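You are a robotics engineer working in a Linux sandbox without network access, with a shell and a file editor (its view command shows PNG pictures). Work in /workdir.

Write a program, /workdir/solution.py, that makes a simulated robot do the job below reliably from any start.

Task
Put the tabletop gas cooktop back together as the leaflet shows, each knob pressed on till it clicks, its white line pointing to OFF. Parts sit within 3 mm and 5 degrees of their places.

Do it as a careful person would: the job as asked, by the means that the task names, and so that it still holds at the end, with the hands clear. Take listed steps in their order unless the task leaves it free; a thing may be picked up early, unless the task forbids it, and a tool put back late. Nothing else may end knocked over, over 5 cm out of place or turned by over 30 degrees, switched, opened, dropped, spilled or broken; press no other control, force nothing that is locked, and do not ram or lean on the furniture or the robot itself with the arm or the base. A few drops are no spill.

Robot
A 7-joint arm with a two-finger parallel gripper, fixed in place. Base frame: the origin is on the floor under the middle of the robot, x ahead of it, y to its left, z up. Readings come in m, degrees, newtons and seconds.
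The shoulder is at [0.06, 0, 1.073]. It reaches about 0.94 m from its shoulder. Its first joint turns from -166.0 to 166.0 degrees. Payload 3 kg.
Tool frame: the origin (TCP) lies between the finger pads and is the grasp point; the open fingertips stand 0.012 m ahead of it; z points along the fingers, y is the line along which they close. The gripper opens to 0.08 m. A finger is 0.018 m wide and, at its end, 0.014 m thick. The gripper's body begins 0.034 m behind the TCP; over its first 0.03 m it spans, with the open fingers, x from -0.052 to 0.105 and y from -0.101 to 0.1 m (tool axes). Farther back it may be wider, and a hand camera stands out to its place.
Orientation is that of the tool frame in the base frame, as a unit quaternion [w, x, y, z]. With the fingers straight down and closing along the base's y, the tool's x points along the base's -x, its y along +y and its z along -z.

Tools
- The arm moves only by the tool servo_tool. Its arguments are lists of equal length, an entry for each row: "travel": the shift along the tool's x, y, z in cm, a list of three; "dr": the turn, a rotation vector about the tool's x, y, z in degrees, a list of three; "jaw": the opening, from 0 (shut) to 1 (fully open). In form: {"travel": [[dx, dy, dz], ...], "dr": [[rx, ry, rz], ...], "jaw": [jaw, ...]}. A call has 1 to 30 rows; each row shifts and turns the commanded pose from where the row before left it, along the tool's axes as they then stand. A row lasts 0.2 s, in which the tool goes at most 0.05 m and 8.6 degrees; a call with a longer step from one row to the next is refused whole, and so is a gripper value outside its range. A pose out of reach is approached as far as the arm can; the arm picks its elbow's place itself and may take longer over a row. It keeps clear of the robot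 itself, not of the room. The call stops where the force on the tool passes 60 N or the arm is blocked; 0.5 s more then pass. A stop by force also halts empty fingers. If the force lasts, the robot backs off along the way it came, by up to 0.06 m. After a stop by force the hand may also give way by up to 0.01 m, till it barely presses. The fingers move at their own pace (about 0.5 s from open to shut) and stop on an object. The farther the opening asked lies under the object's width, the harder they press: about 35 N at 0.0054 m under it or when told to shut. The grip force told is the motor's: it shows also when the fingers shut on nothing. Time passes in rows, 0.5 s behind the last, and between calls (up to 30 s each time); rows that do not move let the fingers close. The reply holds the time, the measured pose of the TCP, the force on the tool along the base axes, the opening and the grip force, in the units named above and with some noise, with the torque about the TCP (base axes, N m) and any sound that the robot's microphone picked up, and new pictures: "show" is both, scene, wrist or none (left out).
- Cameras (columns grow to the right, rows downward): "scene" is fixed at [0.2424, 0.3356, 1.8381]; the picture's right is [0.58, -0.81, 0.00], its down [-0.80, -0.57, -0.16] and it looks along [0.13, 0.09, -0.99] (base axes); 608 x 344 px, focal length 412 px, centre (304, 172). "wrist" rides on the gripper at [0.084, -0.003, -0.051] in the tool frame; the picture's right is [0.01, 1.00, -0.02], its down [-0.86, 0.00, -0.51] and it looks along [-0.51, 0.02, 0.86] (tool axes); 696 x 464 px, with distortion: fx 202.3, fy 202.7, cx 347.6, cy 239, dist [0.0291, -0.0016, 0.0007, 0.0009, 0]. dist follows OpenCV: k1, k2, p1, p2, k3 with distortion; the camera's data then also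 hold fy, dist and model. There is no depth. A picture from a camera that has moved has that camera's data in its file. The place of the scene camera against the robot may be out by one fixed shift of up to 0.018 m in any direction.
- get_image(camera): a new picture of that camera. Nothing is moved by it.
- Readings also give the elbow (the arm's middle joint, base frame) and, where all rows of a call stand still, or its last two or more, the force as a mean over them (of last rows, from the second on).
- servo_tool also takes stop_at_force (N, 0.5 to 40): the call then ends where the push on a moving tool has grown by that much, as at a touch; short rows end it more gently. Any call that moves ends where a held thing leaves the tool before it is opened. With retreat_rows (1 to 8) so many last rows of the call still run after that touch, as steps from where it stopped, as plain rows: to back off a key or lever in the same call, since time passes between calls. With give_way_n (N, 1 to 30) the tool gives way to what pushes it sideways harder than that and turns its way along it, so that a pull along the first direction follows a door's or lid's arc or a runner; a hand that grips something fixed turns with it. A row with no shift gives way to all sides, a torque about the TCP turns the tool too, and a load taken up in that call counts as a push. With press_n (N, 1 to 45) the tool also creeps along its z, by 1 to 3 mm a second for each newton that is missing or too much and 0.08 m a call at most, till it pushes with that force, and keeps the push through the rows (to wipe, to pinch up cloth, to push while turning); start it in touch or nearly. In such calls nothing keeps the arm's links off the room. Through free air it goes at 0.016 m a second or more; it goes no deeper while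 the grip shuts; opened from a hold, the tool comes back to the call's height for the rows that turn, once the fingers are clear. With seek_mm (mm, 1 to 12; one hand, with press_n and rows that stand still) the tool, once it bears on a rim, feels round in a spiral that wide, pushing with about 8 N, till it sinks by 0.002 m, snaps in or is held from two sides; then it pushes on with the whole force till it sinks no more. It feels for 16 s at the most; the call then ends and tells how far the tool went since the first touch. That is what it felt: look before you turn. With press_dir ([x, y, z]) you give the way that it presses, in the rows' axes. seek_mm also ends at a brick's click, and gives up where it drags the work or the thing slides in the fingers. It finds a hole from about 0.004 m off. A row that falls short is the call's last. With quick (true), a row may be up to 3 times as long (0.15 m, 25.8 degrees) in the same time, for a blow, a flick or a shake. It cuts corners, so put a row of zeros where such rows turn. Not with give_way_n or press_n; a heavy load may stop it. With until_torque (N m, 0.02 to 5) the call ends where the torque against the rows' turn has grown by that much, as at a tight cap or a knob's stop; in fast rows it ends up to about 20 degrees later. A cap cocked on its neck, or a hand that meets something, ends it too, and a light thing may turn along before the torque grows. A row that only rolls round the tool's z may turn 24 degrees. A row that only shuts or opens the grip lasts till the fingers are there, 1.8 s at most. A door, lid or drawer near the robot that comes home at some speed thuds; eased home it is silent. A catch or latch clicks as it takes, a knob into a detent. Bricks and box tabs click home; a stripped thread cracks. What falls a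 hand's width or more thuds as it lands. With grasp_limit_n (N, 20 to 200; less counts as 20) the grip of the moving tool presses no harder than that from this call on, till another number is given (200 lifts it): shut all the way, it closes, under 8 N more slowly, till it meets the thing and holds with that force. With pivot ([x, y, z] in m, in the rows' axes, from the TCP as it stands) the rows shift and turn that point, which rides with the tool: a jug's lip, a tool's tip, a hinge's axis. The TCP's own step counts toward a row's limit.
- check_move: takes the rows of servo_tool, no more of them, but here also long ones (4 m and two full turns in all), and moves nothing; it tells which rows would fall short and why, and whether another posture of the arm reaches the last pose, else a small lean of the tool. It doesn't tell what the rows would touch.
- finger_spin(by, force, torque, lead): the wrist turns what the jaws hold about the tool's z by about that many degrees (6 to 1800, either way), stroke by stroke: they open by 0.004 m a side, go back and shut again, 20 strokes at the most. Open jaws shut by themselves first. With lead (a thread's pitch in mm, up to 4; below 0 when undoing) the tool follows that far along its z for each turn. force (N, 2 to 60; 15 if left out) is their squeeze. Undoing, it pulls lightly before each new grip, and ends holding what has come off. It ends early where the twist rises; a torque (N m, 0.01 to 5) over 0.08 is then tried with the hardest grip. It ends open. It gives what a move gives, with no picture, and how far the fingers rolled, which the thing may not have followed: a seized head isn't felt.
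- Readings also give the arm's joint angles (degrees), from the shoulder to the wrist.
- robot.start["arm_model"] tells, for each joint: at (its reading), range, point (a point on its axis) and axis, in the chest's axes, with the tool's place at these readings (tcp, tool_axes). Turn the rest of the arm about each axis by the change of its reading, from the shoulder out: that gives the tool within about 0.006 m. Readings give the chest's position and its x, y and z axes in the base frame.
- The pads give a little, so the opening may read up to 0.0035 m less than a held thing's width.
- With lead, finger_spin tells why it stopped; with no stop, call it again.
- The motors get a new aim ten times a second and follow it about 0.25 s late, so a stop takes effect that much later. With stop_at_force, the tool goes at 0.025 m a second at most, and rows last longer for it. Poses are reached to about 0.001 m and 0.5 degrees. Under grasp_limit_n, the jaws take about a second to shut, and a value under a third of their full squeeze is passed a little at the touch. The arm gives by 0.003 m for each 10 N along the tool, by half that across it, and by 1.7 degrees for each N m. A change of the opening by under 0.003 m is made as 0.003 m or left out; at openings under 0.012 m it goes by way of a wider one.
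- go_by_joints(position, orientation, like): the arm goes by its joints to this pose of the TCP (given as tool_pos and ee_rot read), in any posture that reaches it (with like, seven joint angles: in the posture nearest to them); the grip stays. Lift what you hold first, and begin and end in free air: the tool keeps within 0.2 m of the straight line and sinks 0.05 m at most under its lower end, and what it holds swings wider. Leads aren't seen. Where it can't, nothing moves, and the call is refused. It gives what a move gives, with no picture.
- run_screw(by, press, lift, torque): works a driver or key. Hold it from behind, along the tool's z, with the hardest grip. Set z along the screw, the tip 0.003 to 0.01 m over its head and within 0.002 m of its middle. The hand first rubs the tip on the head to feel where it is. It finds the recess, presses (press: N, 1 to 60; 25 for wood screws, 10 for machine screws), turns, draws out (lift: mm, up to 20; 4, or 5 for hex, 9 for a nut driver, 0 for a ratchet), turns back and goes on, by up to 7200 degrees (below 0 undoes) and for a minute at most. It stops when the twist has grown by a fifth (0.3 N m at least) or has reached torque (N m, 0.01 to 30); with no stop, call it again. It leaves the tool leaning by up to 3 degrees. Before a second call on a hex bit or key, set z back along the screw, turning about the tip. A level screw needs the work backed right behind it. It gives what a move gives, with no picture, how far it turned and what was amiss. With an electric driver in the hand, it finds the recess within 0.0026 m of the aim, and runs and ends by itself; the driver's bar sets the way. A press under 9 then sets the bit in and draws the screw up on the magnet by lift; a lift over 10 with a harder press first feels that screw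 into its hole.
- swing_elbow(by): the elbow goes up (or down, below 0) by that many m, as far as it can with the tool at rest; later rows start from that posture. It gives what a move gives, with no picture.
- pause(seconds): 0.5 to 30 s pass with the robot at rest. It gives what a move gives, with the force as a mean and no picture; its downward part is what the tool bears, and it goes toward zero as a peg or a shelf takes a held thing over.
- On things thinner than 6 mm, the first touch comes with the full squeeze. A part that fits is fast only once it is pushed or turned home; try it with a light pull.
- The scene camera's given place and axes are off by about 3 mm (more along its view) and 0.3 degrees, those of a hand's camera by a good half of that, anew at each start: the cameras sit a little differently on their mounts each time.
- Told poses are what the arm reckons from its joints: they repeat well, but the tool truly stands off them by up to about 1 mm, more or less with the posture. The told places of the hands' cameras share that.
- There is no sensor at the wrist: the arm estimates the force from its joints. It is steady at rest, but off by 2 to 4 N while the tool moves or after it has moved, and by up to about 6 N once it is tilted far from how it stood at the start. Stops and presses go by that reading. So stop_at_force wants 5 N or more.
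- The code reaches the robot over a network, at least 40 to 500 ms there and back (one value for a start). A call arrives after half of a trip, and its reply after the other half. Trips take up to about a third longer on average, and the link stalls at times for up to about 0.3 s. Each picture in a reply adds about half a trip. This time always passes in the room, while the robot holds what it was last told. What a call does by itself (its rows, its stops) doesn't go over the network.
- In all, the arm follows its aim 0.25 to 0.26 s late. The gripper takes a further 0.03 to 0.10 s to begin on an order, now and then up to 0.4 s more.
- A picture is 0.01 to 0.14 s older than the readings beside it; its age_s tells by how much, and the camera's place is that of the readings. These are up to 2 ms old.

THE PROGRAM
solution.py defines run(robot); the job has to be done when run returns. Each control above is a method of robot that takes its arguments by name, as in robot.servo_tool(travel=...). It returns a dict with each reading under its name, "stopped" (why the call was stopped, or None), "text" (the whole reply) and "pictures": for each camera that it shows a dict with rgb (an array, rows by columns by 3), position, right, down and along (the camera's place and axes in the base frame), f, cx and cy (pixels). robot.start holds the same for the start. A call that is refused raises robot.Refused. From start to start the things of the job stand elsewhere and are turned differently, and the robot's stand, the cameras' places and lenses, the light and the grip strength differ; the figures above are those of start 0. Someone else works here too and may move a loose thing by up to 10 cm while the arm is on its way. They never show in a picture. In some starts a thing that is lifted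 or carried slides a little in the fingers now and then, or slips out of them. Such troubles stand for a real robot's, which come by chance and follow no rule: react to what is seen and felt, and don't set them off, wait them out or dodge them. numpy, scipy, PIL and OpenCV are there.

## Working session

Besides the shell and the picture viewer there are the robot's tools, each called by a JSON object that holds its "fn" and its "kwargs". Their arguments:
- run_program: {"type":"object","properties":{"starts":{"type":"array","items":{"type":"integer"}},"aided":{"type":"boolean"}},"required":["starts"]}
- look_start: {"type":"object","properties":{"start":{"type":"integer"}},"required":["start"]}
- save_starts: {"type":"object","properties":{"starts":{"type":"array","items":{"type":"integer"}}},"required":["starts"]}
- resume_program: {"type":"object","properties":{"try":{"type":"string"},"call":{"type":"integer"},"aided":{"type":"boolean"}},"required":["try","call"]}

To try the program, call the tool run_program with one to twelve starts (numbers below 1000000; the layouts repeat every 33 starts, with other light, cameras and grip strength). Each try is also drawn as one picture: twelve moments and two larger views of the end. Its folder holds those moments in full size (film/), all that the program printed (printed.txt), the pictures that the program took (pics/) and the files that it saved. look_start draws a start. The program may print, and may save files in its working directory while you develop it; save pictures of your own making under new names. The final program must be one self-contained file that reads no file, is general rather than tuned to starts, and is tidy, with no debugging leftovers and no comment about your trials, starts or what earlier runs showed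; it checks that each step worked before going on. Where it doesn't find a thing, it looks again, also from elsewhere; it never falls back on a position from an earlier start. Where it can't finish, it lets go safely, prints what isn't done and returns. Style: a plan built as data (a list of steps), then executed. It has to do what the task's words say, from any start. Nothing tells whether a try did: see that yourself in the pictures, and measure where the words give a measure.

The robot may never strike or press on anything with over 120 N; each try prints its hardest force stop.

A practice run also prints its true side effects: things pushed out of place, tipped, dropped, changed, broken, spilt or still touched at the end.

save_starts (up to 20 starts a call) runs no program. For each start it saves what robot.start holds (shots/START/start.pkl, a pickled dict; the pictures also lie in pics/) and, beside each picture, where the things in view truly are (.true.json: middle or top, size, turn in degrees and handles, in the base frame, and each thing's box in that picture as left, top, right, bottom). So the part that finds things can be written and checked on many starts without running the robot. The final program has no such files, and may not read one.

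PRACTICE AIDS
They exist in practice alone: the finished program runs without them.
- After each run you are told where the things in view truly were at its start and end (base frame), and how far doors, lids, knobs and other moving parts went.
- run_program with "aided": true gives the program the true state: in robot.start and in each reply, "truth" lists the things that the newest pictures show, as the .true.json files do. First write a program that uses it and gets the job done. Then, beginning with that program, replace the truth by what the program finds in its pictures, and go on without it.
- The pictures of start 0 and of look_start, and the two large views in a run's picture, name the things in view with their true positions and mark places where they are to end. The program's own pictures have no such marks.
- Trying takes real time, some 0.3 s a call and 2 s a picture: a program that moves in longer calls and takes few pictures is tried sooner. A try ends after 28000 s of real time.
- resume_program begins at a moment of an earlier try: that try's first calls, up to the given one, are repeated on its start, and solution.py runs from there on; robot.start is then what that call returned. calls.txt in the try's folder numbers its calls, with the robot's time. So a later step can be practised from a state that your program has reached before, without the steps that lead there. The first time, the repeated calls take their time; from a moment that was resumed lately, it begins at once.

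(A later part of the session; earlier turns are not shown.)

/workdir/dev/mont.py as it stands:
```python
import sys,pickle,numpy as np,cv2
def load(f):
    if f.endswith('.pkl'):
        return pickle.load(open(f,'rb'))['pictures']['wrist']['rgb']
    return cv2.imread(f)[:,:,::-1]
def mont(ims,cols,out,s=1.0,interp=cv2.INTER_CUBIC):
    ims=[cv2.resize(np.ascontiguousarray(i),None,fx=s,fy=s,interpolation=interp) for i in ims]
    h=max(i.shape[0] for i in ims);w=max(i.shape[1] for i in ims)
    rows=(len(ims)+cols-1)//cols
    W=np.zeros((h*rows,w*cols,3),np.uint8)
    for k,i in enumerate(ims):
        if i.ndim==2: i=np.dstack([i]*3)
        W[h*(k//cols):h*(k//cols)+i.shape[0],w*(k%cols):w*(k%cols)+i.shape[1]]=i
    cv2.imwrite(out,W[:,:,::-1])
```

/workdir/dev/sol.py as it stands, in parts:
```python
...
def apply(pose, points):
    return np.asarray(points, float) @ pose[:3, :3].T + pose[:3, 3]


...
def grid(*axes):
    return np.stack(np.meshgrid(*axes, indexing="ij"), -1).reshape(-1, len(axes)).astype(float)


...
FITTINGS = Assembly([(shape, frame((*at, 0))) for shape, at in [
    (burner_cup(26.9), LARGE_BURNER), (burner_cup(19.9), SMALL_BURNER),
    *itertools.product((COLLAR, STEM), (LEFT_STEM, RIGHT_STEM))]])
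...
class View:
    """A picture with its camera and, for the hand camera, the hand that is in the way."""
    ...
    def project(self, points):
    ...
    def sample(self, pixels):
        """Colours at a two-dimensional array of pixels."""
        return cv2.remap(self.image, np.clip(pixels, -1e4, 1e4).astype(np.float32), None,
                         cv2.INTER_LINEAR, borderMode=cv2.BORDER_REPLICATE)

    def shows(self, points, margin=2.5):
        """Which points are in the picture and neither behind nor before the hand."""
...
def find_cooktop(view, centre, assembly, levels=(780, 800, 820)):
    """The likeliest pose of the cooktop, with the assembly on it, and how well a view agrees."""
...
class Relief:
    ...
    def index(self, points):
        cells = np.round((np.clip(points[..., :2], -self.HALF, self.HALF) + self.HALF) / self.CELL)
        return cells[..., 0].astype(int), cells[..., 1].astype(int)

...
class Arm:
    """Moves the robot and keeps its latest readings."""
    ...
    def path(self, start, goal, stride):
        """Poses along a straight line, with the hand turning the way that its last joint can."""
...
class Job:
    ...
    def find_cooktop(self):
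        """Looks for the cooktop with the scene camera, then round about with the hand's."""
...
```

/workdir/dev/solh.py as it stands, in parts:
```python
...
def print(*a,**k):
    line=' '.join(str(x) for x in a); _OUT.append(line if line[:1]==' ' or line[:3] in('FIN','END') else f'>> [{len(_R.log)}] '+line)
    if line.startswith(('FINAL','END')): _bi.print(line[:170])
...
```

```bash
cd /workdir && sed -n 420,800p src/e_job.py; cat dev/harness.py; cat dev/cs.py; cat dev/ed.py
```

```text
                best = min(best, (self.strain(tool, points, relief), goal), key=lambda b: b[0])
        return best

    def choose_grasp(self, part, seats=(), detour=0.0):
        """The easiest grasp, if any, and whether it leads to a seat or only to a better place to lie.

        Setting the part down on the way counts as so much strain as `detour`.
        """
        relief, options = self.relief(part), []
        for grasp in rim_grasps(part) if part.overturned else grasps(part.shape):
            tool = part.pose @ grasp.tool
            if self.arm.reaches(tool):
                points = hand_points(grasp.opening)
                cost = grasp.cost + self.strain(tool, points, relief)
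                if cost < np.inf and not part.shape.holds(apply(grasp.tool, points)).any():
                    options.append((cost, grasp))
        options.sort(key=lambda o: o[0])
        if options and part.overturned:
            return options[0][1], False
        best, rests = (np.inf, None, False), None
        for cost, grasp in options:
            if grasp.fits and cost < best[0]:
                strain = self.best_goal(seats, inverse(grasp.tool), grasp.opening, relief)[0]
                best = min(best, (cost + strain, grasp, True), key=lambda b: b[0])
        for cost, grasp in options:
            if cost + detour < best[0]:
                rests = rests or self.rests(part)
                strain = self.best_goal(rests, inverse(grasp.tool), grasp.opening, relief)[0]
                best = min(best, (cost + detour + strain, grasp, False), key=lambda b: b[0])
        return best[1:]

    # ------------------------------------------------------------------ picking up

    def pick(self, part, grasp, views):
        """Takes a part, after a last look from just above it."""
        arm, planned = self.arm, part.pose
        arm.opening = grasp.opening
        self.travel(shifted(planned @ grasp.tool, UP * 28))
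        view = arm.look()
        if not self.measure(part, views + [view]) or gap(part.pose, planned) > 6:
            raise Trouble("it has been moved")
        self.refresh(view, part)
        tool = part.pose @ grasp.tool
        if self.relief(part).stuck(apply(tool, hand_points(grasp.opening))):
            raise Trouble("something has come in the way")
        arm.go(shifted(tool, UP * 22), 15, stop_at_force=12)
        touched = arm.move(tool, 3, stop_at_force=9)
        if gap(arm.pose, tool) > (2.5 if touched else 4):
            raise Trouble("the fingers didn't get down to it")
        arm.set_opening(0)
        self.in_hand = self.as_taken = grasp.outcome(inverse(arm.pose) @ part.pose, arm.width)
        if self.in_hand is None:
            arm.set_opening(grasp.opening)
            raise Trouble("the fingers didn't close on it")
        self.held, self.grip, part.visits = part, arm.width, 0
        arm.go(shifted(arm.aim, UP * 25), 8)
        self.check_hold()

    def check_hold(self):
        """Measures how the part sits in the fingers now, and gives the view."""
        view, shape, others = self.arm.look(), self.held.shape, self.bodies()
        tool = view.tool
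        expected = tool @ self.in_hand
        unturned = turned(expected, rotation_vector(tool @ self.as_taken @ inverse(expected)), tool[:3, 3])
        doubt = 0.03 if shape.kind in ("bowl", "support") else 0.15     # only their weight turns them

        def fitted(start, spread, handicap):
            pose = fit([shape], start, [view], spread, others, tool[:3, :3], tool[:3, 3])
            return agreement(shape, pose, [view], others) - handicap, pose

        fits = [fitted(unturned, (4, 1, 4, 0.4, 0.4, 0.4), 0), fitted(expected, (6, 1, 6, 4, 10, 4), doubt)]
        shifts = grid(np.arange(-14, 15, 1.5), [0], np.arange(-8, 15, 1.5)) @ tool[:3, :3].T
        if max(f[0] for f in fits) < 0.75:
            fits += [fitted(start, (4, 1, 4, 0.4, 0.4, 0.4), 0.03)
                     for start in best_starts(shape, [unturned], shifts, view, 1.5, others)]
        if max(f[0] for f in fits) < 0.75:
            turns = [turned(unturned, tool[:3, 1] * a, tool[:3, 3]) for a in range(-42, 43, 6)]
            fits += [fitted(start, (6, 1, 6, 4, 10, 4), 2 * doubt)
                     for start in best_starts(shape, turns, shifts, view, 1.5, others)]
        score, pose = max(fits, key=lambda f: f[0])
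        if score > SEEN - 0.2:
            self.in_hand = inverse(tool) @ pose
        return view

    # ------------------------------------------------------------------ putting down

    def tool_over(self, goal, height):
        """The pose of the tool at which the held part is at a height over a goal."""
        return shifted(goal, UP * height) @ inverse(self.in_hand)

    def miss(self, goal):
        """How far the held part is beside, and how far over, a goal."""
        error = (self.arm.pose @ self.in_hand - goal)[:3, 3]
        return np.hypot(*error[:2]), error[2]

    def release(self):
        """Lets go and rises. A part that clings to a finger is taken back down and rocked off."""
        arm, low = self.arm, self.arm.aim
        self.held.pose = arm.pose @ self.in_hand
        for clung in (False, True, True):
            if clung:
                arm.feel(low)
            arm.set_opening(self.grip + 7)
            if clung:
                points, relief = hand_points(arm.opening), self.relief()
                rocked = [low @ frame(tilt=(0, angle, 0)) for angle in (15, -15, -8, 8)]
                arm.feel(min(rocked, key=lambda pose: self.strain(pose, points, relief) > 12), 14)
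                arm.move(low, 2)
            arm.go(shifted(low, UP * 35), 10)
            arm.set_opening(0)
            if not self.still_held():
                self.held = None
                return
        raise Trouble("it clings to a finger")

    def still_held(self):
        return self.arm.width > max(self.grip - 5, 1.5)

    def righted(self, part, relief):
        """A goal for an overturned part: so that it tips upright or else, half way there, on its rim."""
        points, best = hand_points(self.grip + 7), (np.inf, None)
        patch = grid(range(-33, 34, 3), range(-33, 34, 3), [1])
        ledges = [p for p in self.cooktop @ LEDGES if relief.headroom(apply(p, patch)) > 0]
        for rest, pitch in itertools.product(self.rests(part) + ledges, range(-48, 55, 3)):
            goal = hand_frame((0, 0, 0), bearing(rest[:, 0]), pitch) @ self.in_hand
            goal = relief.rested(part.shape, shifted(goal, rest[:3, 3] - apply(goal, part.shape.middle)))
            left = min(max(lean(goal), 12) / 3, 18 + abs(lean(goal) - 90) / 2)
            cost = left + abs(pitch) / 50 + self.strain(self.tool_over(goal, 0), points, relief)
            best = min(best, (cost, goal), key=lambda b: b[0])
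        return best[1]

    def set_down(self):
        """Puts the held part on a free place, or else back where it was."""
        part, relief = self.held, self.relief()
        if part.overturned:
            goal = self.righted(part, relief)
        else:
            goal = self.best_goal(self.rests(part), self.in_hand, self.grip + 7, relief)[1]
        goal = part.pose if goal is None else goal
        self.travel(self.tool_over(goal, 25))
        self.check_hold()
        self.arm.go(self.tool_over(goal, 8), 10, stop_at_force=12)
        self.arm.feel(self.tool_over(goal, -5))
        self.release()
        if 25 < lean(goal) < 75:
            tipped_to = goal[:3, 3] - direction(bearing(goal[:, 2])) * part.shape.radius / 2
            part.pose = relief.rested(part.shape, frame(tipped_to))

    def under(self, step):
        return [p for p in self.parts if p.fitted and p.shape is step.on]

    def aim(self, step, seat, view):
        """The seat, moved toward where a view shows the thing that the part goes into or round."""
        under = self.under(step)
        others = [(p.shape, view.tool @ self.in_hand if p is self.held else p.pose)
                  for p in self.parts if p not in under] + [(HOUSING, self.cooktop)]
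        shape, pose = (step.on, under[0].pose) if under else (FITTINGS, self.cooktop)
        seen = fit([shape], pose, [view], (1, 1, 0.01, 0.01, 0.01, 0.01), others, reaches=(4, 3, 2, 1.5))
        off = (apply(seen, (0, 0, 0) if under else step.seat) - seat[:3, 3]) * (1, 1, 0)
        return shifted(seat, unit(off) * max(0.0, np.linalg.norm(off) - PLAY))

    def place(self, step):
        """Brings the held part over its seat, lowers it in and lets go."""
        arm = self.arm
        seat = goal = self.best_goal(self.seats(step), self.in_hand, self.grip + 7, self.relief())[1]
        if seat is None:
            raise Trouble("it can't be fitted as it is held")
        self.travel(self.tool_over(goal, step.entry + 22))
        self.check_hold()
        for _ in range(4):
            arm.go(self.tool_over(goal, step.entry + 5), 8, stop_at_force=12)
            goal = self.aim(step, seat, self.check_hold())
            if self.miss(goal)[0] < 2.5:
                arm.go(self.tool_over(goal, step.entry + 2), 4, stop_at_force=12)
                if self.press_home(goal) if step.clicks else self.lower(goal):
                    self.release()
                    return
        raise Trouble("it doesn't go into its seat")

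    def lower(self, goal):
        """Lowers the held part till it all but rests, centres it, and tells whether it went in."""
        for _ in range(3):
            self.arm.feel(self.tool_over(goal, 0.5))
            beside, over = self.miss(goal)
            if over > 3 or beside < 0.6:
                break
            self.arm.trim(0.6)
        return over <= 3

    def bear_on_skirt(self):
        """Takes a knob on its stem again, lower, so that the fingers can't skid down it under a push."""
        arm, pose = self.arm, self.arm.pose @ self.in_hand
        arm.set_opening(self.grip + 5)
        arm.move(shifted(arm.aim, -UP * 12), 1, stop_at_force=6)
        arm.set_opening(0)
        self.in_hand = self.as_taken = inverse(arm.pose) @ pose

    def press_home(self, goal):
        """Puts the held knob on its stem and presses, a little harder each time, till it clicks."""
        arm, clicks, free = self.arm, self.arm.clicks, self.arm.push
        arm.feel(self.tool_over(goal, 0))
        if self.miss(goal)[1] > 5:
            arm.servo([arm.aim] * 3, press_n=10, seek_mm=3)
            arm.trim(1)
        on_stem = self.miss(goal)[1] < 5
        if on_stem and arm.clicks == clicks:
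            self.bear_on_skirt()
        while on_stem and arm.clicks == clicks and arm.push < 56 and gap(arm.aim, arm.pose) < 40:
            if arm.move(shifted(arm.aim, -UP * (3 if arm.push - free < 38 else 1.5)), 1.6):
                break
        arm.move(shifted(arm.aim, UP * (arm.pose - arm.aim)[2, 3]), 5)
        return arm.clicks > clicks or on_stem and arm.feel(shifted(arm.aim, UP * 8), 6)

    # ------------------------------------------------------------------ checking

    def seen_cooktop(self, views):
        """The pose of the cooktop in views; the known one where they don't show it well."""
        shapes = [self.assembly(), HOUSING]
        others = [(p.shape, p.pose) for p in self.loose_parts()]

        def score(pose):
            return np.mean([agreement(shape, pose, views, others) for shape in shapes])

        def fitted(start):
            return fit(shapes, start, views, (5, 5, 0.01, 0.01, 0.01, 2), others, reaches=(8, 6, 4, 3, 2, 1.5))

        pose = fitted(self.cooktop)
        if score(pose) < 0.4:
            found = find_cooktop(views[-1], self.cooktop[:3, 3], shapes[0], self.cooktop[2:3, 3])[1]
            pose = fitted(shifted(found, UP * (self.cooktop - found)[2, 3]))
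        return pose if score(pose) > max(score(self.cooktop) + 0.05, 0.4) else self.cooktop

    def shift_cooktop(self, pose):
        for part in self.parts:
            if part.fitted:
                part.pose = pose @ inverse(self.cooktop) @ part.pose
        self.cooktop = pose

    def follow_cooktop(self, view, allowed):
        """Measures the cooktop anew where a view shows it shifted by more than is allowed."""
        pose = self.seen_cooktop([view])
        if max(gap(pose, self.cooktop), 2.5 * angle_between(pose, self.cooktop)) > allowed:
            self.shift_cooktop(pose)
            self.shift_cooktop(self.seen_cooktop(self.views_all_round()))

    def sits(self, step, part, views):
        """Whether views show a part flat in its seat and turned right; if so, its pose is noted."""
        shape, others = part.shape, self.bodies(part)
        seat = min(self.seats(step), key=lambda s: angle_between(s, part.pose))
        flat = fit([shape], seat, views, (2, 2, 0.01, 0.01, 0.01, 3), others, reaches=(4, 3, 2, 1.5))
        free = fit([shape], flat, views, LYING, others)
        score, free_score = (agreement(shape, pose, views, others) for pose in (flat, free))
        if lean(free) < 3 and gap(free, flat) < 2.5:
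            score = max(score, free_score)
        turned_round = shape is KNOB and stripe_contrast(flat, views) < stripe_contrast(flat @ frame(yaw=180), views)
        if (score < max(SEEN - 0.1, free_score - 0.12) or gap(flat, seat) > 4.5
                or angle_between(flat, seat) > 4 or turned_round):
            return False
        part.pose, part.score = flat, score
        return True

    def confirm(self, step, part):
        """Looks whether a part sits in its place, from other sides if in doubt."""
        views, part.fitted = [], None
        for turn, allowed in ((0, 3), (60, 1.5), (-60, 3)):
            views.append(self.look_at(apply(self.cooktop, step.seat), turn, 140 + part.shape.radius))
            self.follow_cooktop(views[-1], allowed)
            if self.sits(step, part, views):
                part.fitted = step
                return
        if not step.clicks:
            raise Trouble("it doesn't sit in its place")
        part.fitted = step      # pulling it off again could lift the cooktop
        print(f"{step.name}: it has clicked, but isn't seen to sit right")

    # ------------------------------------------------------------------ the steps

    def prepare(self):
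        self.find_cooktop()
        self.calibrate()
        self.survey()
        if sum(self.credit(part) > SEEN for part in self.parts) < len(PLAN):
            self.survey()

    def make_room(self, hemmed_in):
        """Moves the nearest loose part away from one that the hand can't get at."""
        def space(other):
            return gap(other.pose, hemmed_in.pose) - other.shape.radius - hemmed_in.shape.radius

        for other in sorted((p for p in self.loose_parts(hemmed_in) if space(p) < 50), key=space):
            part, views = self.locate(other.shape, other.pose)
            grasp = self.choose_grasp(part)[0]
            if grasp:
                self.pick(part, grasp, views)
                self.set_down()
                hemmed_in.visits = 0
                return
        raise Trouble("the hand can't get at it")
< truncated lines 299-316 >
...()
        raise Trouble("no grasp lets it be fitted")

    def ensure(self, step):
        """Does a step or, where it has been done, looks whether it still holds."""
        part = next((p for p in self.parts if p.fitted is step), None)
        if part:
            self.confirm(step, part)
        else:
            self.install(step)

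    def recover(self):
        """Frees the hand after trouble, and notes where a part that has slipped out went."""
        arm = self.arm
        self.failed.append(self.bound_for)
        if gap(arm.aim, arm.pose) > 2.5:
            arm.move(arm.pose, 5)
        if self.held:
            arm.set_opening(0)
            if not self.still_held():
                part, self.held = self.held, None
                part.pose = self.relief(part).rested(part.shape, arm.pose @ self.in_hand)
        if self.cooktop is not None and arm.pose[2, 3] < self.cooktop[2, 3] + 80:
            arm.move(shifted(arm.pose, UP * 30), 8, stop_at_force=15)

    def attempt(self, name, action, *arguments):
        """Does something, anew after each trouble, and tells whether it worked."""
        for number in range(ATTEMPTS):
            try:
                if number:
                    self.recover()
                action(*arguments)
                return True
            except (Trouble, self.arm.robot.Refused) as trouble:
                print(f"{name}: {trouble}")
        return False

    def open_steps(self):
        return [step for step in PLAN if not any(p.fitted is step for p in self.parts)]

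    def withdraw(self):
        """Puts down what is still held and takes the hand clear."""
        arm = self.arm
        if self.held:
            try:
                self.set_down()
            except Trouble:
                arm.move(shifted(arm.pose, -UP * 200), 5, stop_at_force=8)
                arm.set_opening(self.grip + 14)
                self.held = None
        if self.cooktop is not None:
            self.travel(self.within_reach(hand_frame(apply(self.cooktop, (0, -200, 230)),
                                                     bearing(self.cooktop[:, 1]))))


def run(robot):
    job = Job(robot)
    if job.attempt("finding the cooktop", job.prepare):
        for step in PLAN + LAST_LOOK:
            if not job.attempt(step.name, job.ensure, step):
                break
    job.attempt("withdrawing", job.withdraw)
    for step in job.open_steps():
        print(f"not done: {step.name}")


# ======================= development harness =======================
import pickle as _pk, time as _tm, traceback as _tb
import builtins as _bi
_OUT=[]
_DROP=0
def print(*a,**k):
    line=' '.join(str(x) for x in a); _OUT.append(line if line[:1]==' ' or line[:3] in('FIN','END') else f'>> [{len(_R.log)}] '+line)
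    if line.startswith(('FINAL','END')): _bi.print(line[:170])
np.set_printoptions(precision=1, suppress=True, linewidth=170)
_SKIP=('t','tool_pos','ee_rot','contact_force','ft_torque','width','finger_force','joint angles','elbow','chest position','chest axes','taken','mean force','stops so far')
class _Rec:
    def __init__(s, robot):
        s.r=robot; s.start=robot.start; s.Refused=robot.Refused; s.log=[]; s.truth=robot.start.get('truth'); s.t=0; s.known={}; s.job=None; s.fmax=0; s.busy=False; s.dropped=[]; s.rng=np.random.default_rng()
        s.note(s.truth)
    def note(s,truth):
        for t in truth or []:
            c=np.array(t['centre'])*1000; key=t['name']
            if key=='cooktop knob':
                continue
            old=s.known.get(key); s.known[key]=t
            held=s.job and s.job.held and _name(s.job.held.shape)==key
            if held: t['held']=True
            if old is not None and not held and not old.get('held') and (np.linalg.norm(np.array(old['centre'])*1000-c)>3 or abs(old['tilt']-t['tilt'])>3):
                print(f'      [{len(s.log)}] !!MOVED',key,old['centre'],old['tilt'],'->',t['centre'],t['tilt'])
    def __getattr__(s, name):
        def call(**kw):
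            import sys
            if _DROP and name=='servo_tool' and s.job and s.job.held and not s.busy and kw['jaw'][0]==0 and 'stop_at_force' not in kw:
                f=sys._getframe(1); st=[]
                while f: st.append(f.f_code.co_name); f=f.f_back
                key=id(s.job.held); n=len(kw['jaw'])
                if 'travel' in st and 'place' in st and n>3 and s.dropped.count(s.job.held.shape)<(2 if s.job.held.shape is KNOB else 1):
                    s.dropped.append(s.job.held.shape)
                    if s.rng.random()<_DROP:
                        s.busy=True; k=int(s.rng.integers(0,n)); m=min(n,k+2)
                        call(travel=kw['travel'][:m],dr=kw['dr'][:m],jaw=[0]*k+[min(1,(s.job.grip+14)/80)]*(m-k))
                        out=dict(call(travel=[[0,0,0]]*3,dr=[[0,0,0]]*3,jaw=[0]*3)); s.busy=False
                        T=[t for t in s.truth or [] if t['name']==_name(s.job.held.shape)]
                        print(f'      [{len(s.log)}] !!DROP',_name(s.job.held.shape),f'{k}/{n}',[(str(apply(inverse(s.job.cooktop),np.array(t['centre'])*1000).round()),t['tilt']) for t in T])
                        out['stopped']='injected drop'; return out
            out=getattr(s.r,name)(**kw); s.log.append((name,kw,{k:v for k,v in out.items() if k!='pictures'}))
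            if out.get('truth'): s.truth=out['truth']; s.note(s.truth)
            s.t=out.get('t',s.t)
            if 'contact_force' in out: s.fmax=max(s.fmax,np.linalg.norm(out['contact_force']))
            extra=[l[:170] for l in out['text'].split('\n') if l.split(':')[0] not in _SKIP and not l.startswith('joints allow') and 'as much as was asked' not in l]
            if extra: print(f'      [{len(s.log)}] ##',name,{k:v for k,v in kw.items() if k not in('travel','dr','jaw')},extra,out.get('contact_force'),out.get('width'))
            return out
        return call
def _name(shape):
    return 'cooktop knob' if shape is KNOB else next(s.name for s in PLAN if s.shape is shape)
def _err(shape,pose):
    T=[t for t in (_R.truth or []) if t['name']==_name(shape)]
    if not T: return ''
    c=apply(pose,shape.middle); t=min(T,key=lambda t:np.linalg.norm(np.array(t['centre'])*1000-c))
    per=shape.period or 1e-9
    return f"ERR {c-np.array(t['centre'])*1000} tilt {lean(pose):.1f}/{t['tilt']}"+(f" dyaw {(bearing(pose[:,0])-t['yaw']+per/2)%per-per/2:.1f}" if shape.period else '')
def _loc(job,pose):
    l=inverse(job.cooktop)@pose; return f"at {l[:3,3]} yaw {bearing(l[:,0]):.0f} lean {lean(l):.1f}"
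def _wrap(name,after):
    f=getattr(Job,name,None)
    if f is None: return
    def g(self,*a,**k):
        _R.job=self
        t=_tm.process_time(); before=None if self.in_hand is None else self.in_hand.copy()
        out=f(self,*a,**k)
        print(f'  [{len(_R.log)} t={_R.t:.0f} cpu={_tm.process_time()-t:.1f}] {name}',after(self,a,out,before)); return out
    setattr(Job,name,g)
def _hold(j,a,o,b):
    d=j.in_hand@inverse(b); sl=' !!SLIDE' if np.linalg.norm(apply(j.in_hand,j.held.shape.middle)-apply(b,j.held.shape.middle))>2.2 or np.linalg.norm(rotation_vector(d))>3 else ''
    return f"w={j.arm.width:.1f} score {agreement(j.held.shape,o.tool@j.in_hand,[o],j.bodies()):.2f} d={j.in_hand[:3,3]-b[:3,3]} r={rotation_vector(d)} {_err(j.held.shape,o.tool@j.in_hand)} {_loc(j,o.tool@j.in_hand)}{sl}"
def _truez():
    t=_R.known.get('cooktop board'); return '' if t is None else f"true z {t['foot_top_z'][1]*1000+50:.0f}"
_wrap('find_cooktop',lambda j,a,o,b:f"{j.cooktop[:3,3]} {bearing(j.cooktop[:,0]):.2f}")
_wrap('feel_plate',lambda j,a,o,b:f"{o:.1f} seen {j.cooktop[2,3]:.1f} {_truez()}")
_wrap('calibrate',lambda j,a,o,b:setattr(_R,'ct0',j.cooktop) or f"{j.cooktop[:3,3]} {bearing(j.cooktop[:,0]):.2f} cam {j.arm.correction[:3,3]} {rotation_vector(j.arm.correction)*10}/10deg")
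_wrap('survey',lambda j,a,o,b:('leaflet '+_loc(j,j.leaflets[0]) if len(j.leaflets)==1 else '!!NO LEAFLET')+''.join(f"\n      {_name(p.shape)} {p.score:.2f} {_loc(j,p.pose)} {_err(p.shape,p.pose)}" for p in j.parts if not p.fitted))
_wrap('measure',lambda j,a,o,b:f"{_name(a[0].shape)} {o} {a[0].score:.2f} {_loc(j,a[0].pose)} {_err(a[0].shape,a[0].pose)}")
_wrap('choose_grasp',lambda j,a,o,b:'!!NO GRASP' if o[0] is None else f"w={o[0].width:.0f} cost {o[0].cost:.1f} fits={o[1]} at {o[0].tool[:3,3]} twist {j.arm.twist(a[0].pose@o[0].tool):.0f} tilt {lean(a[0].pose@o[0].tool@FINGERS_DOWN):.0f} slack {j.arm.slack(a[0].pose@o[0].tool):.0f}")
def _fc(j,a,o,b):
    l=inverse(j.cooktop)@o
    return f"{len(a[0])} views {l[:2,3]} yaw {bearing(l[:,0]):.2f}"+(' !!FOLLOWED' if len(a[0])>1 else '')
_wrap('seen_cooktop',_fc)
_wrap('aim',lambda j,a,o,b:f"goal {(inverse(j.cooktop)@o)[:2,3]-a[0].seat[:2]} off {(j.arm.pose@j.in_hand-o)[:3,3]} twist {j.arm.twist(j.arm.pose):.0f} slack {j.arm.slack(j.arm.pose):.0f}")
_wrap('check_hold',_hold)
_wrap('lower',lambda j,a,o,b:f"{o} "+' '.join(str((np.array(l[2]['tool_pos'])*1000-j.tool_over(a[0],0)[:3,3])) for l in _R.log[-6:] if l[1].get('stop_at_force')==7))
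_wrap('sits',lambda j,a,o,b:f"{a[0].name} {o} {a[1].score:.2f} off {(inverse(j.cooktop)@a[1].pose)[:3,3]-a[0].seat} {_err(a[1].shape,a[1].pose)}")
_wrap('press_home',lambda j,a,o,b:' '.join(f"{l[2]['tool_pos'][2]*1000-j.cooktop[2,3]:.1f}:{l[2]['contact_force'][2]:.0f}{'*' if 'heard' in l[2]['text'] else ''}" for l in _R.log[-12:] if 'tool_pos' in l[2]))
_CASES=[]
_look=Arm.look
def _look2(self):
    import sys
    v=_look(self); j=_R.job; f=sys._getframe(1); st=[]
    while f: st.append(f.f_code.co_name); f=f.f_back
    if j is not None and j.cooktop is not None:
        _CASES.append(dict(call=len(_R.log),stack=[n for n in st if n not in('g',)][:5],cooktop=j.cooktop,leaflets=j.leaflets,parts=[(_name(p.shape),p.pose,p.fitted and p.fitted.name,p is j.held) for p in j.parts],in_hand=j.in_hand,as_taken=j.as_taken,grip=j.grip,correction=self.correction,camera=self.camera,reading={k:v for k,v in self.reading.items() if k!='pictures'},truth=_R.truth))
    return v
Arm.look=_look2
_rel=Job.release
def _release(self,*a,**k):
    print(f'  [{len(_R.log)}] release',_loc(self,self.arm.pose@self.in_hand),'F',self.arm.reading['contact_force']); return _rel(self,*a,**k)
Job.release=_release
def _final():
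    j=_R.job
    if j is None or j.cooktop is None or not _R.truth: return
    pose=hand_frame(apply(j.cooktop,(0,-110,230)),bearing(j.cooktop[:,1]))
    j.arm.move(pose); _R.get_image(camera='wrist'); out=[]; ok=True
    for s in PLAN:
        want=apply(j.cooktop,s.seat+s.shape.middle); T=[t for t in _R.truth if t['name']==_name(s.shape)]
        if not T: out.append(s.name+' unseen'); ok=False; continue
        t=min(T,key=lambda t:np.linalg.norm(np.array(t['centre'])*1000-want)); e=np.array(t['centre'])*1000-want; per=s.shape.period or 1e-9
        dy=(t['yaw']-bearing(j.cooktop[:,0])+per/2)%per-per/2
        ok&=np.linalg.norm(e)<3 and t['tilt']<5 and abs(dy)<5
        out.append(f"{np.hypot(*e[:2]):.1f}/{e[2]:.0f}"+(f"/t{t['tilt']}" if t['tilt'] else '')+(f"/y{dy:.0f}" if s.shape.period else ''))
    print('FINAL','OK' if ok and j.arm.clicks>=2 else 'BAD',' '.join(out),'clicks',j.arm.clicks)
_run=run
def run(robot):
    global _R
    _R=_Rec(robot)
    try: _run(_R); _final()
    except Exception: print(_tb.format_exc())
    finally:
        if getattr(robot,'replay',0) is not True: _pk.dump(({k:v for k,v in robot.start.items() if k!='pictures'},_R.log),open('log.pkl','wb'))
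        if getattr(robot,'replay',0) is not True: _pk.dump(_CASES,open('cases.pkl','wb'))
        print('END cpu',round(_tm.process_time()),'calls',len(_R.log),'t',round(_R.t),'fmax',round(_R.fmax))
        if getattr(robot,'replay',0) is not True: open('trace.txt','w').write('\n'.join(_OUT)+'\n')
"""recorded looks as cases"""
import sys,pickle,glob,importlib; sys.path.insert(0,'/workdir/dev')
from rl import *
import sol as S
from sol import *
np.set_printoptions(precision=2,suppress=True,linewidth=200)
def shape_of(n): return KNOB if 'knob' in n else next(s.shape for s in PLAN if s.name==n)
def name_of(shape): return 'cooktop knob' if shape is KNOB else next(s.name for s in PLAN if s.shape is shape)
class Fake:
    Refused=RuntimeError
    def __init__(s,f): s.f=f
    def get_image(s,camera): return {'pictures':{'wrist':pic(s.f)}}
def cases(pattern):
    out=[]
    for r in sorted(sum([glob.glob('/workdir/runs/'+p) for p in pattern.split()],[])):
        if not os.path.exists(r+'/cases.pkl'): continue
        m=files(r)[2]; C=pickle.load(open(r+'/cases.pkl','rb'))
        cal=next((c['cooktop'] for c in C if 'survey' in c['stack']),None)
        for c in C: c['run']=os.path.basename(r); c['file']=m[c['call'],'wrist']; c['cal']=cal; out.append(c)
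    return out
def job(c,cal=False):
    j=Job.__new__(Job); a=j.arm=Arm.__new__(Arm)
    a.robot=Fake(c['file']); a.reading=c['reading']; a.camera=c['camera']; a.correction=c['correction']; a.opening=a.width
    j.cooktop=c['cal'] if cal else c['cooktop']; j.parts=[]; j.doubted=[]; j.failed=[]; j.leaflets=c.get("leaflets") or find_leaflet([],j.cooktop); j.held=None; j.in_hand=c['in_hand']; j.as_taken=c['as_taken']; j.grip=c['grip']
    for n,pose,fitted,held in c['parts']:
        p=Part(shape_of(n),pose,1,fitted and next(s for s in PLAN if s.name==fitted)); j.parts.append(p)
        if held: j.held=p
    return j
def true_pose(c,shape,near):
    T=[t for t in c['truth'] or [] if t['name']==name_of(shape)]
    if not T: return None,None
    t=min(T,key=lambda t:np.linalg.norm(np.array(t['centre'])*1000-near[:3,3]))
    return frame(np.array(t['centre'])*1000-shape.middle,t['yaw']),t['tilt']
def draw(view,raw,items,others=(),pad=14,size=420):
    P=[]
    for shape,pose,col in items:
        t=trace(shape,pose,view,others); P.append((t.pixels(view,pose)[1],col))
    allp=view.project(apply(items[0][1],items[0][0].edges[:,:3])); lo=allp.min(0)-pad; hi=allp.max(0)+pad; cen=(lo+hi)/2; s=size/(hi-lo).max()
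    M=np.array([[s,0,size/2-cen[0]*s],[0,s,size/2-cen[1]*s]])
    im=cv2.warpAffine((255*(raw/255.)**0.7).astype(np.uint8),M,(size,size),flags=cv2.INTER_CUBIC)
    for px,col in P:
        for p in px: cv2.circle(im,tuple(np.round((p@M[:,:2].T+M[:,2])*16).astype(int)),16,col,-1,cv2.LINE_AA,4)
    return im[::-1,::-1]
def full_job(c):
    j=job(c); a=j.arm
    a.shoulder,a.span,a.wrist_length,a.wrist_offset=np.array([60.1,0,1072.9]),719.29,207.02,87.97
    return j
def sub(path,old,new):
    path='/workdir/src/'+{'a':'a_geometry','b':'b_vision','c':'c_world','d':'d_arm','e':'e_job'}[path]+'.py' if len(path)==1 else path
    s=open(path).read(); assert s.count(old)==1,(path,old,s.count(old))
    open(path,'w').write(s.replace(old,new))
def between(path,a,b,new):
    path='/workdir/src/'+{'a':'a_geometry','b':'b_vision','c':'c_world','d':'d_arm','e':'e_job'}[path]+'.py' if len(path)==1 else path
    s=open(path).read(); assert s.count(a)==1,(a,s.count(a)); i=s.index(a); j=s.index(b,i+1) if b else len(s)
    open(path,'w').write(s[:i]+new+s[j:])
```

```bash
cd /workdir && cat dev/t21.py; cat dev/rl.py; cat build.sh; ls dev; ls shots | tr '\n' ' '; sed -n '/def install/,/no grasp lets/p' src/e_job.py; ls runs/036_start105 runs/036_start105/pics | head -40
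```

```text
from cs import *
R=[]
for f in glob.glob('/workdir/shots/*/pics/000_wrist.png')+glob.glob('/workdir/runs/03[126]*/pics/000_wrist.png')+glob.glob('/workdir/runs/02[01]*/pics/000_wrist.png'):
    p=pic(f); a=p['rgb'].astype(float); m=np.median(a.reshape(-1,3),0); g=a.mean(2)
    noise=np.median(np.abs(cv2.Laplacian(g,-1)))
    R.append((f.split('/')[-3][-12:].replace('_start','s'),m,np.log(m[0]/m[2]),np.log(m[1]**2/m[0]/m[2])/2,m.mean(),noise,p['f'],p['rgb']))
ims=[]
for k,name in ((2,'r/b'),(3,'g'),(4,'bright'),(5,'noise'),(6,'f')):
    R.sort(key=lambda r:r[k]); print(name,[(r[0],round(float(r[k]),2)) for r in R[:5]+[R[len(R)//2]]+R[-5:]])
    if k<6:
        for r in R[:2]+R[-2:]:
            im=np.ascontiguousarray(cv2.resize(r[7],(348,232),interpolation=cv2.INTER_AREA)[::-1,::-1]); cv2.putText(im,r[0],(5,225),0,0.7,(0,255,0),2); ims.append(im)
print(len(R))
cv2.imwrite('/tmp/a.png',np.vstack([np.hstack(ims[i:i+4]) for i in range(0,16,4)])[:,:,::-1])
"""load a run's log with its pictures"""
import pickle,glob,json,os,numpy as np,cv2,sys
sys.path.insert(0,'/workdir/dev')
from mont import mont
def rdir(r):
    return r if os.path.isdir(r) else sorted(glob.glob(f'/workdir/runs/{r}*'))[-1]
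def pic(f):
    d=json.load(open(f[:-4]+'.json')); d=dict(d); d['rgb']=np.ascontiguousarray(cv2.imread(f)[:,:,::-1]); return d
def files(r):
    r=rdir(r); start,log=pickle.load(open(r+'/log.pkl','rb')); m={}
    for cam in('wrist','scene'):
        fs=sorted(glob.glob(f'{r}/pics/*_{cam}.png'),key=lambda f:int(os.path.basename(f).split('_')[0]))
        m[0,cam]=fs[0] if fs else None
        idx=[i+1 for i,l in enumerate(log) if l[0]=='get_image' and l[1]['camera']==cam]
        for i,f in zip(idx,fs[1:]): m[i,cam]=f
    return start,log,m
def im(r,n,cam='wrist'):
    m=files(r)[2]; k=max(i for i,c in m if c==cam and i<=n); a=cv2.imread(m[k,cam])[:,:,::-1]
    return a[::-1,::-1] if cam=='wrist' else a
#!/bin/bash
cd /workdir; cat src/[a-e]_*.py > dev/sol.py
cat dev/sol.py dev/harness.py > dev/solh.py
if [ "$1" = final ]; then cp dev/sol.py solution.py; else sed "s/^_DROP=0/_DROP=${1:-0}/" dev/solh.py > solution.py; fi
b1.py
b2.py
b3.py
ba.py
ba2.py
base.py
c1.py
cal.py
cal1.pkl
cal1.py
cal2.py
cal3.py
calls.py
chk.py
cs.py
ct.py
e1.py
e2.py
e3.py
e4.py
e5.py
e6.py
e7.py
ed.py
flip.py
gb.py
geo.py
harness.py
leaf.py
mont.py
press_test.py
recal.pkl
rl.py
s.sh
sol.py
solh.py
src_v1
src_v2
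src_v3
src_v4
src_v5
t1.py
t10.py
t11.py
t12.py
t13.py
t14.py
t15.py
t16.py
t17.py
t18.py
t19.py
t2.py
t20.py
t21.py
t3.py
t4.py
t5.py
t6.py
t7.py
t8.py
t9.py
tt.py
x1.py
0 1 10 11 132 133 134 135 136 137 138 139 140 141 142 143 144 145 146 147 148 149 150 151 165 166 167 168 169 170 171 172 173 174 175 176 177 178 179 180 181 182 183 184 2 201 202 203 204 205 206 207 208 209 210 211 212 213 214 215 216 217 218 219 220 234 235 236 237 238 239 240 241 242 243 244 245 246 247 248 249 250 251 252 253 267 268 269 270 271 272 273 274 275 276 277 278 279 280 281 282 283 284 285 286 3 33 34 35 36 37 38 39 4 40 41 42 43 44 5 6 66 67 68 69 7 70 71 72 73 8 9     def install(self, step):
        """Takes a part and fits it, setting it down on the way where it needs a better grasp."""
        if self.held:
            self.set_down()
            self.follow_cooktop(self.look_at(apply(self.cooktop, step.seat)), 1)
        for detour in (8, 8, 14, 100):
            part, views = self.locate(step.shape, self.cooktop @ frame(step.seat))
            grasp, fits = self.choose_grasp(part, self.seats(step), detour)
            if grasp is None:
                self.make_room(part)
                continue
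            self.pick(part, grasp, views)
            if fits:
                self.place(step)
                self.confirm(step, part)
                return
            self.set_down()
        raise Trouble("no grasp lets it be fitted")
runs/036_start105:
calls.txt
cases.pkl
film
film.png
log.pkl
pics
printed.txt
solution.py
trace.txt

runs/036_start105/pics:
000_scene.json
000_scene.png
000_wrist.json
000_wrist.png
001_scene.json
001_scene.png
003_wrist.json
003_wrist.png
006_wrist.json
006_wrist.png
008_wrist.json
008_wrist.png
011_wrist.json
011_wrist.png
014_wrist.json
014_wrist.png
016_wrist.json
016_wrist.png
019_wrist.json
019_wrist.png
020_scene.json
020_scene.png
023_wrist.json
023_wrist.png
025_wrist.json
025_wrist.png
028_wrist.json
028_wrist.png
```

```bash
cd /workdir && cat > /tmp/m.py <<'E'
import sys; sys.path.insert(0,'/workdir/dev')
from rl import *
fs=['runs/036_start105/pics/000_wrist.png','runs/036_start105/pics/003_wrist.png','runs/036_start106/pics/000_wrist.png',sorted(glob.glob('runs/036_start106/pics/*_wrist.png'))[1]]
ims=[cv2.imread(f) for f in fs]
cv2.imwrite('/tmp/a.png',np.vstack([np.hstack(ims[:2]),np.hstack(ims[2:])]))
E
python /tmp/m.py
```

```text
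(no output)
```

View /tmp/a.png

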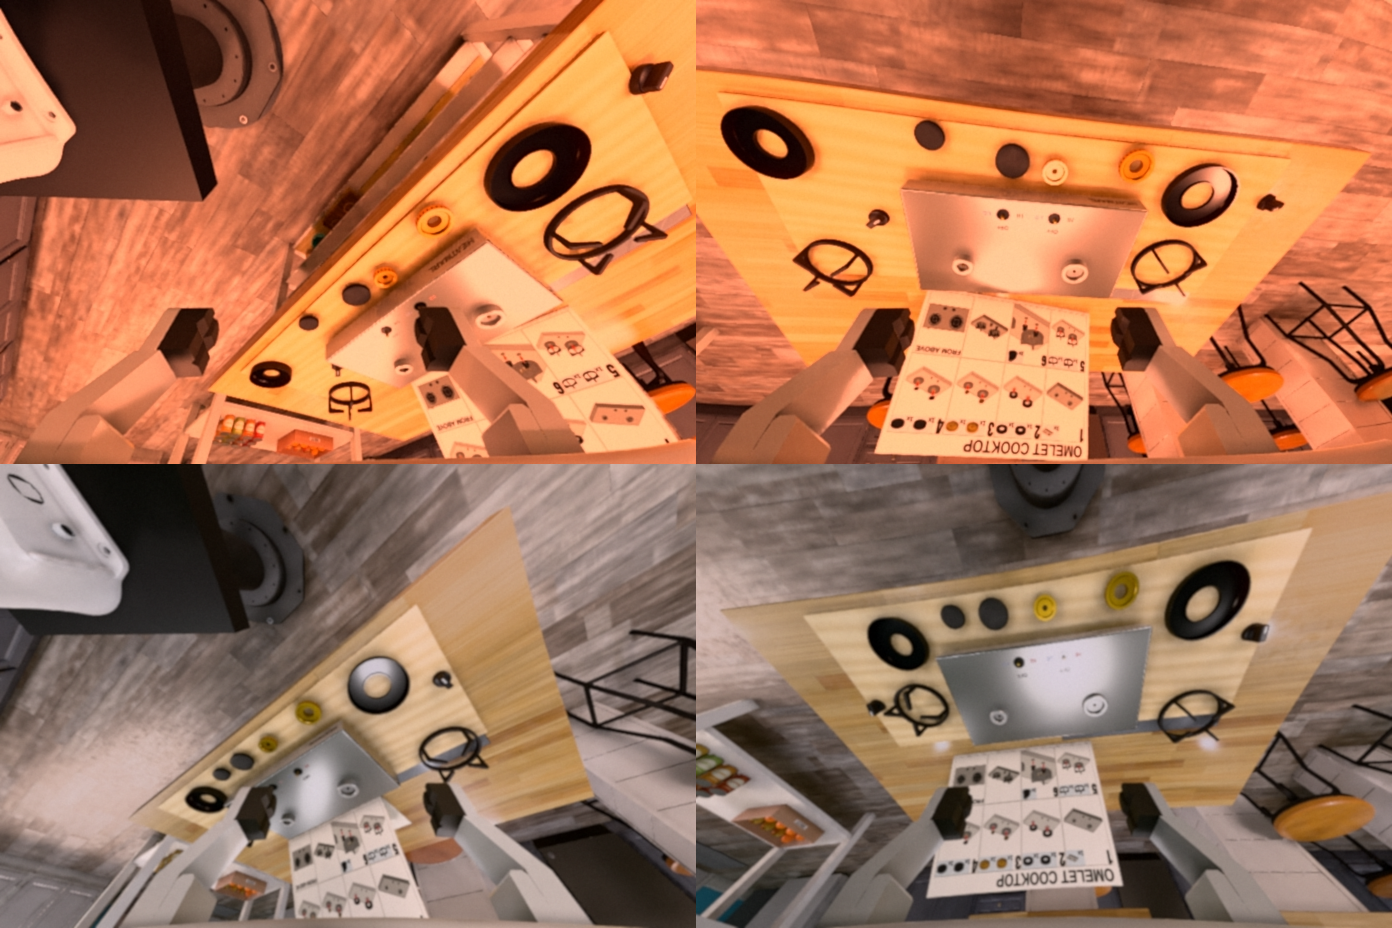

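```bash
cd /workdir && ls shots/132 shots/132/pics; python -c "
import json; d=json.load(open('shots/132/pics/000_scene.true.json')); print(type(d)); 
for t in (d if isinstance(d,list) else d['things']): print(str(t)[:250])
" | head -20
```

```text
shots/132:
pics
start.pkl

shots/132/pics:
000_scene.json
000_scene.png
000_scene.true.json
000_wrist.json
000_wrist.png
000_wrist.true.json
<class 'dict'>
{'name': 'large drip bowl', 'centre': [0.166, 0.649, 0.757], 'size': [0.128, 0.128, 0.018], 'yaw': -48.0, 'tilt': 0, 'foot_top_z': [0.748, 0.766], 'box': [163, 145, 212, 192]}
{'name': 'large burner head', 'centre': [0.224, 0.5, 0.758], 'size': [0.058, 0.058, 0.02], 'yaw': 140.0, 'tilt': 0, 'foot_top_z': [0.748, 0.768], 'box': [225, 188, 247, 210]}
{'name': 'large burner cap', 'centre': [0.391, 0.346, 0.755], 'size': [0.058, 0.058, 0.016], 'yaw': -57.0, 'tilt': 0, 'foot_top_z': [0.748, 0.763], 'box': [311, 197, 333, 220]}
{'name': 'large pan support', 'centre': [0.29, 0.776, 0.774], 'size': [0.145, 0.145, 0.052], 'yaw': -48.0, 'tilt': 0, 'foot_top_z': [0.748, 0.8], 'box': [174, 82, 227, 134]}
{'name': 'small drip bowl', 'centre': [0.576, 0.209, 0.757], 'size': [0.108, 0.108, 0.018], 'yaw': 142.0, 'tilt': 0, 'foot_top_z': [0.748, 0.766], 'box': [388, 188, 431, 229]}
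{'name': 'small burner head', 'centre': [0.466, 0.272, 0.758], 'size': [0.044, 0.044, 0.02], 'yaw': -95.0, 'tilt': 0, 'foot_top_z': [0.748, 0.768], 'box': [353, 205, 371, 222]}
{'name': 'small burner cap', 'centre': [0.295, 0.436, 0.755], 'size': [0.044, 0.044, 0.016], 'yaw': -74.0, 'tilt': 0, 'foot_top_z': [0.748, 0.763], 'box': [264, 194, 281, 211]}
{'name': 'small pan support', 'centre': [0.736, 0.323, 0.774], 'size': [0.125, 0.125, 0.052], 'yaw': 61.0, 'tilt': 0, 'foot_top_z': [0.748, 0.8], 'box': [404, 119, 452, 164]}
{'name': 'cooktop knob', 'centre': [0.08, 0.716, 0.761], 'size': [0.035, 0.035, 0.026], 'yaw': -54.0, 'tilt': 0, 'foot_top_z': [0.748, 0.774], 'box': [141, 160, 155, 174]}
{'name': 'cooktop knob', 'centre': [0.69, 0.147, 0.761], 'size': [0.035, 0.035, 0.026], 'yaw': -48.0, 'tilt': 0, 'foot_top_z': [0.748, 0.774], 'box': [451, 195, 465, 209]}
```

{"fn": "save_starts", "kwargs": {"starts": [99,100,101,102,103,104,105,106,107,108,109,110,111,112,113,114,115,116,117,118]}}

```text
shots/99: start.pkl, pics/000_scene.true.json, pics/000_wrist.true.json
shots/100: start.pkl, pics/000_scene.true.json, pics/000_wrist.true.json
shots/101: start.pkl, pics/000_scene.true.json, pics/000_wrist.true.json
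shots/102: start.pkl, pics/000_scene.true.json, pics/000_wrist.true.json
shots/103: start.pkl, pics/000_scene.true.json, pics/000_wrist.true.json
shots/104: start.pkl, pics/000_scene.true.json, pics/000_wrist.true.json
shots/105: start.pkl, pics/000_scene.true.json, pics/000_wrist.true.json
shots/106: start.pkl, pics/000_scene.true.json, pics/000_wrist.true.json
shots/107: start.pkl, pics/000_scene.true.json, pics/000_wrist.true.json
shots/108: start.pkl, pics/000_scene.true.json, pics/000_wrist.true.json
shots/109: start.pkl, pics/000_scene.true.json, pics/000_wrist.true.json
shots/110: start.pkl, pics/000_scene.true.json, pics/000_wrist.true.json
shots/111: start.pkl, pics/000_scene.true.json, pics/000_wrist.true.json
shots/112: start.pkl, pics/000_scene.true.json, pics/000_wrist.true.json
shots/113: start.pkl, pics/000_scene.true.json, pics/000_wrist.true.json
shots/114: start.pkl, pics/000_scene.true.json, pics/000_wrist.true.json
shots/115: start.pkl, pics/000_scene.true.json, pics/000_wrist.true.json
shots/116: start.pkl, pics/000_scene.true.json, pics/000_wrist.true.json
shots/117: start.pkl, pics/000_scene.true.json, pics/000_wrist.true.json
shots/118: start.pkl, pics/000_scene.true.json, pics/000_wrist.true.json
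```

```bash
cd /workdir && python -c "
import json; d=json.load(open('shots/132/pics/000_scene.true.json')); print(d.keys())
for k in d:
  if k!='things': print(k,str(d[k])[:1500])
"; grep -l "find_cooktop" dev/t*.py; cat dev/t1.py | head -40; nproc
```

```text
dict_keys(['time_s', 'things'])
time_s 0.0
from cs import *
C=[c for c in cases('018_start10') if 'survey' in c['stack']]
rows=[]
for c in C[1:]:
  ims=[]
  for sh in (SMALL_HEAD,LARGE_HEAD):
    j=job(c); v=j.arm.look(); tp,_=true_pose(c,sh,frame())
    p=part_at(sh,tp[:3,3],[v],j.relief(),j.bodies()); q=refine(sh,tp,[v],j.relief(),j.bodies())
    print(agreement(sh,tp,[v]),p.score,p.pose[:3,3]-tp[:3,3],q.score,q.pose[:3,3]-tp[:3,3],lean(q.pose))
    raw=pic(c['file'])['rgb']
    ims+=[draw(v,raw,[(sh,tp,(0,0,255))][:0]+[(sh,q.pose,(0,0,255))]),draw(v,raw,[(sh,p.pose,(255,0,0))])]
  rows.append(np.hstack(ims))
cv2.imwrite('/tmp/a.png',np.vstack(rows)[:,:,::-1])
2
```

```bash
cd /workdir && cat > dev/t22.py <<'E'
from cs import *
import time
from multiprocessing import Pool
cv2.setNumThreads(1)
def one(n):
    st=pickle.load(open(f'/workdir/shots/{n}/start.pkl','rb'))
    v=View(st['pictures']['scene']); sc,pose=find_cooktop(v,np.array([360.,0,1073]),FITTINGS)
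    return n,(sc,pose)
if __name__=='__main__':
    N=sorted(int(x) for x in os.listdir('/workdir/shots')); t=time.time()
    R=dict(Pool(2).map(one,N)); pickle.dump(R,open('/workdir/dev/scene_ct.pkl','wb'))
    print(time.time()-t,[(n,round(float(r[0]),2)) for n,r in sorted(R.items(),key=lambda r:r[1][0])][:40])
E
cd dev && OMP_NUM_THREADS=1 OPENBLAS_NUM_THREADS=1 python t22.py
```

```text
88.9669542312622 [(102, 0.27), (219, 0.29), (108, 0.3), (240, 0.32), (214, 0.44), (69, 0.44), (213, 0.45), (113, 0.47), (238, 0.48), (179, 0.5), (111, 0.5), (146, 0.51), (141, 0.51), (150, 0.51), (114, 0.51), (99, 0.54), (168, 0.54), (212, 0.54), (243, 0.56), (274, 0.58), (253, 0.58), (276, 0.59), (8, 0.61), (166, 0.61), (104, 0.62), (117, 0.64), (249, 0.65), (279, 0.66), (40, 0.66), (115, 0.67), (73, 0.67), (148, 0.67), (220, 0.67), (44, 0.67), (244, 0.68), (118, 0.68), (112, 0.68), (145, 0.69), (132, 0.69), (183, 0.69)]
```

```bash
cd /workdir && cat > dev/t23.py <<'E'
from cs import *
R=pickle.load(open('/workdir/dev/scene_ct.pkl','rb'))
class Rb: pass
rows=[];N=[]
def lr(c): c=np.log(c+1); return [np.median(c[:,0]-c[:,1]),np.median(c[:,2]-c[:,1]),np.median(c[:,1])]
for n,(sc,ct) in R.items():
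    if sc<0.43: continue
    r=Rb(); r.start=pickle.load(open(f'/workdir/shots/{n}/start.pkl','rb')); a=Arm(r)
    v=View(r.start['pictures']['wrist'],a.pose)
    def col(P,vis=True):
        P=P[v.shows(P)] if vis else P
        return v.sample(v.project(P)[None])[0] if len(P)>20 else None
    plate=col(apply(ct,grid(range(-180,181,10),range(-90,91,10),[0])))
    board=col(apply(ct,grid(list(range(-420,-270,10))+list(range(270,421,10)),range(-190,100,10),[-50])))
    fing=col(apply(a.pose,grid([11],list(range(-64,-50))+list(range(51,65)),range(-31,-16))),False)
    allp=v.image.reshape(-1,3)[::7]
    if plate is None or board is None: continue
    rows.append([lr(c) for c in (plate,board,fing,allp)]); N.append(n)
    if n==106:
        im=r.start['pictures']['wrist']['rgb'].copy()
        for p in v.project(apply(a.pose,grid([11],list(range(-64,-50,2))+list(range(51,65,2)),range(-31,-16,2)))): cv2.circle(im,tuple(p.astype(int)),1,(255,0,0))
        cv2.imwrite('/tmp/a.png',im[:,:,::-1])
A=np.array(rows); print(A.shape)
for i,nm in enumerate(('plate','board','fing','all')):
    print(nm,'mean',A[:,i].mean(0),'sd',A[:,i].std(0),'min',A[:,i].min(0),'max',A[:,i].max(0))
    for k in (0,1): d=A[:,k]-A[:,i]; print('   ',('plate','board')[k],'rel mean',d.mean(0),'sd',d.std(0).round(3)*10,'/10 min',d.min(0),'max',d.max(0))
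print(A[N.index(105)])
E
cd dev && python t23.py
```

```text
(148, 4, 3)
plate mean [ 0.01 -0.05  5.15] sd [0.05 0.06 0.18] min [-0.12 -0.32  4.63] max [0.27 0.08 5.54]
    plate rel mean [0. 0. 0.] sd [0. 0. 0.] /10 min [0. 0. 0.] max [0. 0. 0.]
    board rel mean [ 0.13 -0.24  0.08] sd [0.38 0.64 1.63] /10 min [ 0.   -0.5  -0.34] max [ 0.29 -0.02  0.47]
board mean [ 0.14 -0.3   5.23] sd [0.06 0.09 0.13] min [ 0.   -0.65  4.76] max [ 0.36 -0.02  5.54]
    plate rel mean [-0.13  0.24 -0.08] sd [0.38 0.64 1.63] /10 min [-0.29  0.02 -0.47] max [-0.    0.5   0.34]
    board rel mean [0. 0. 0.] sd [0. 0. 0.] /10 min [0. 0. 0.] max [0. 0. 0.]
fing mean [ 0.01 -0.07  4.93] sd [0.07 0.07 0.2 ] min [-0.13 -0.37  4.44] max [0.55 0.08 5.37]
    plate rel mean [0.   0.02 0.22] sd [0.34 0.31 2.21] /10 min [-0.28 -0.06 -0.33] max [0.08 0.1  0.74]
    board rel mean [ 0.13 -0.23  0.3 ] sd [0.5  0.77 1.99] /10 min [-0.19 -0.55 -0.26] max [0.32 0.04 0.77]
all mean [ 0.07 -0.09  4.97] sd [0.07 0.07 0.13] min [-0.07 -0.41  4.6 ] max [0.6  0.06 5.49]
    plate rel mean [-0.06  0.03  0.18] sd [0.33 0.28 1.67] /10 min [-0.33 -0.03 -0.22] max [0.02 0.13 0.82]
    board rel mean [ 0.07 -0.21  0.25] sd [0.49 0.72 1.26] /10 min [-0.25 -0.51 -0.03] max [0.28 0.01 0.64]
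[[ 0.27 -0.32  5.27]
 [ 0.36 -0.65  5.18]
 [ 0.55 -0.37  4.82]
 [ 0.6  -0.41  4.78]]
```

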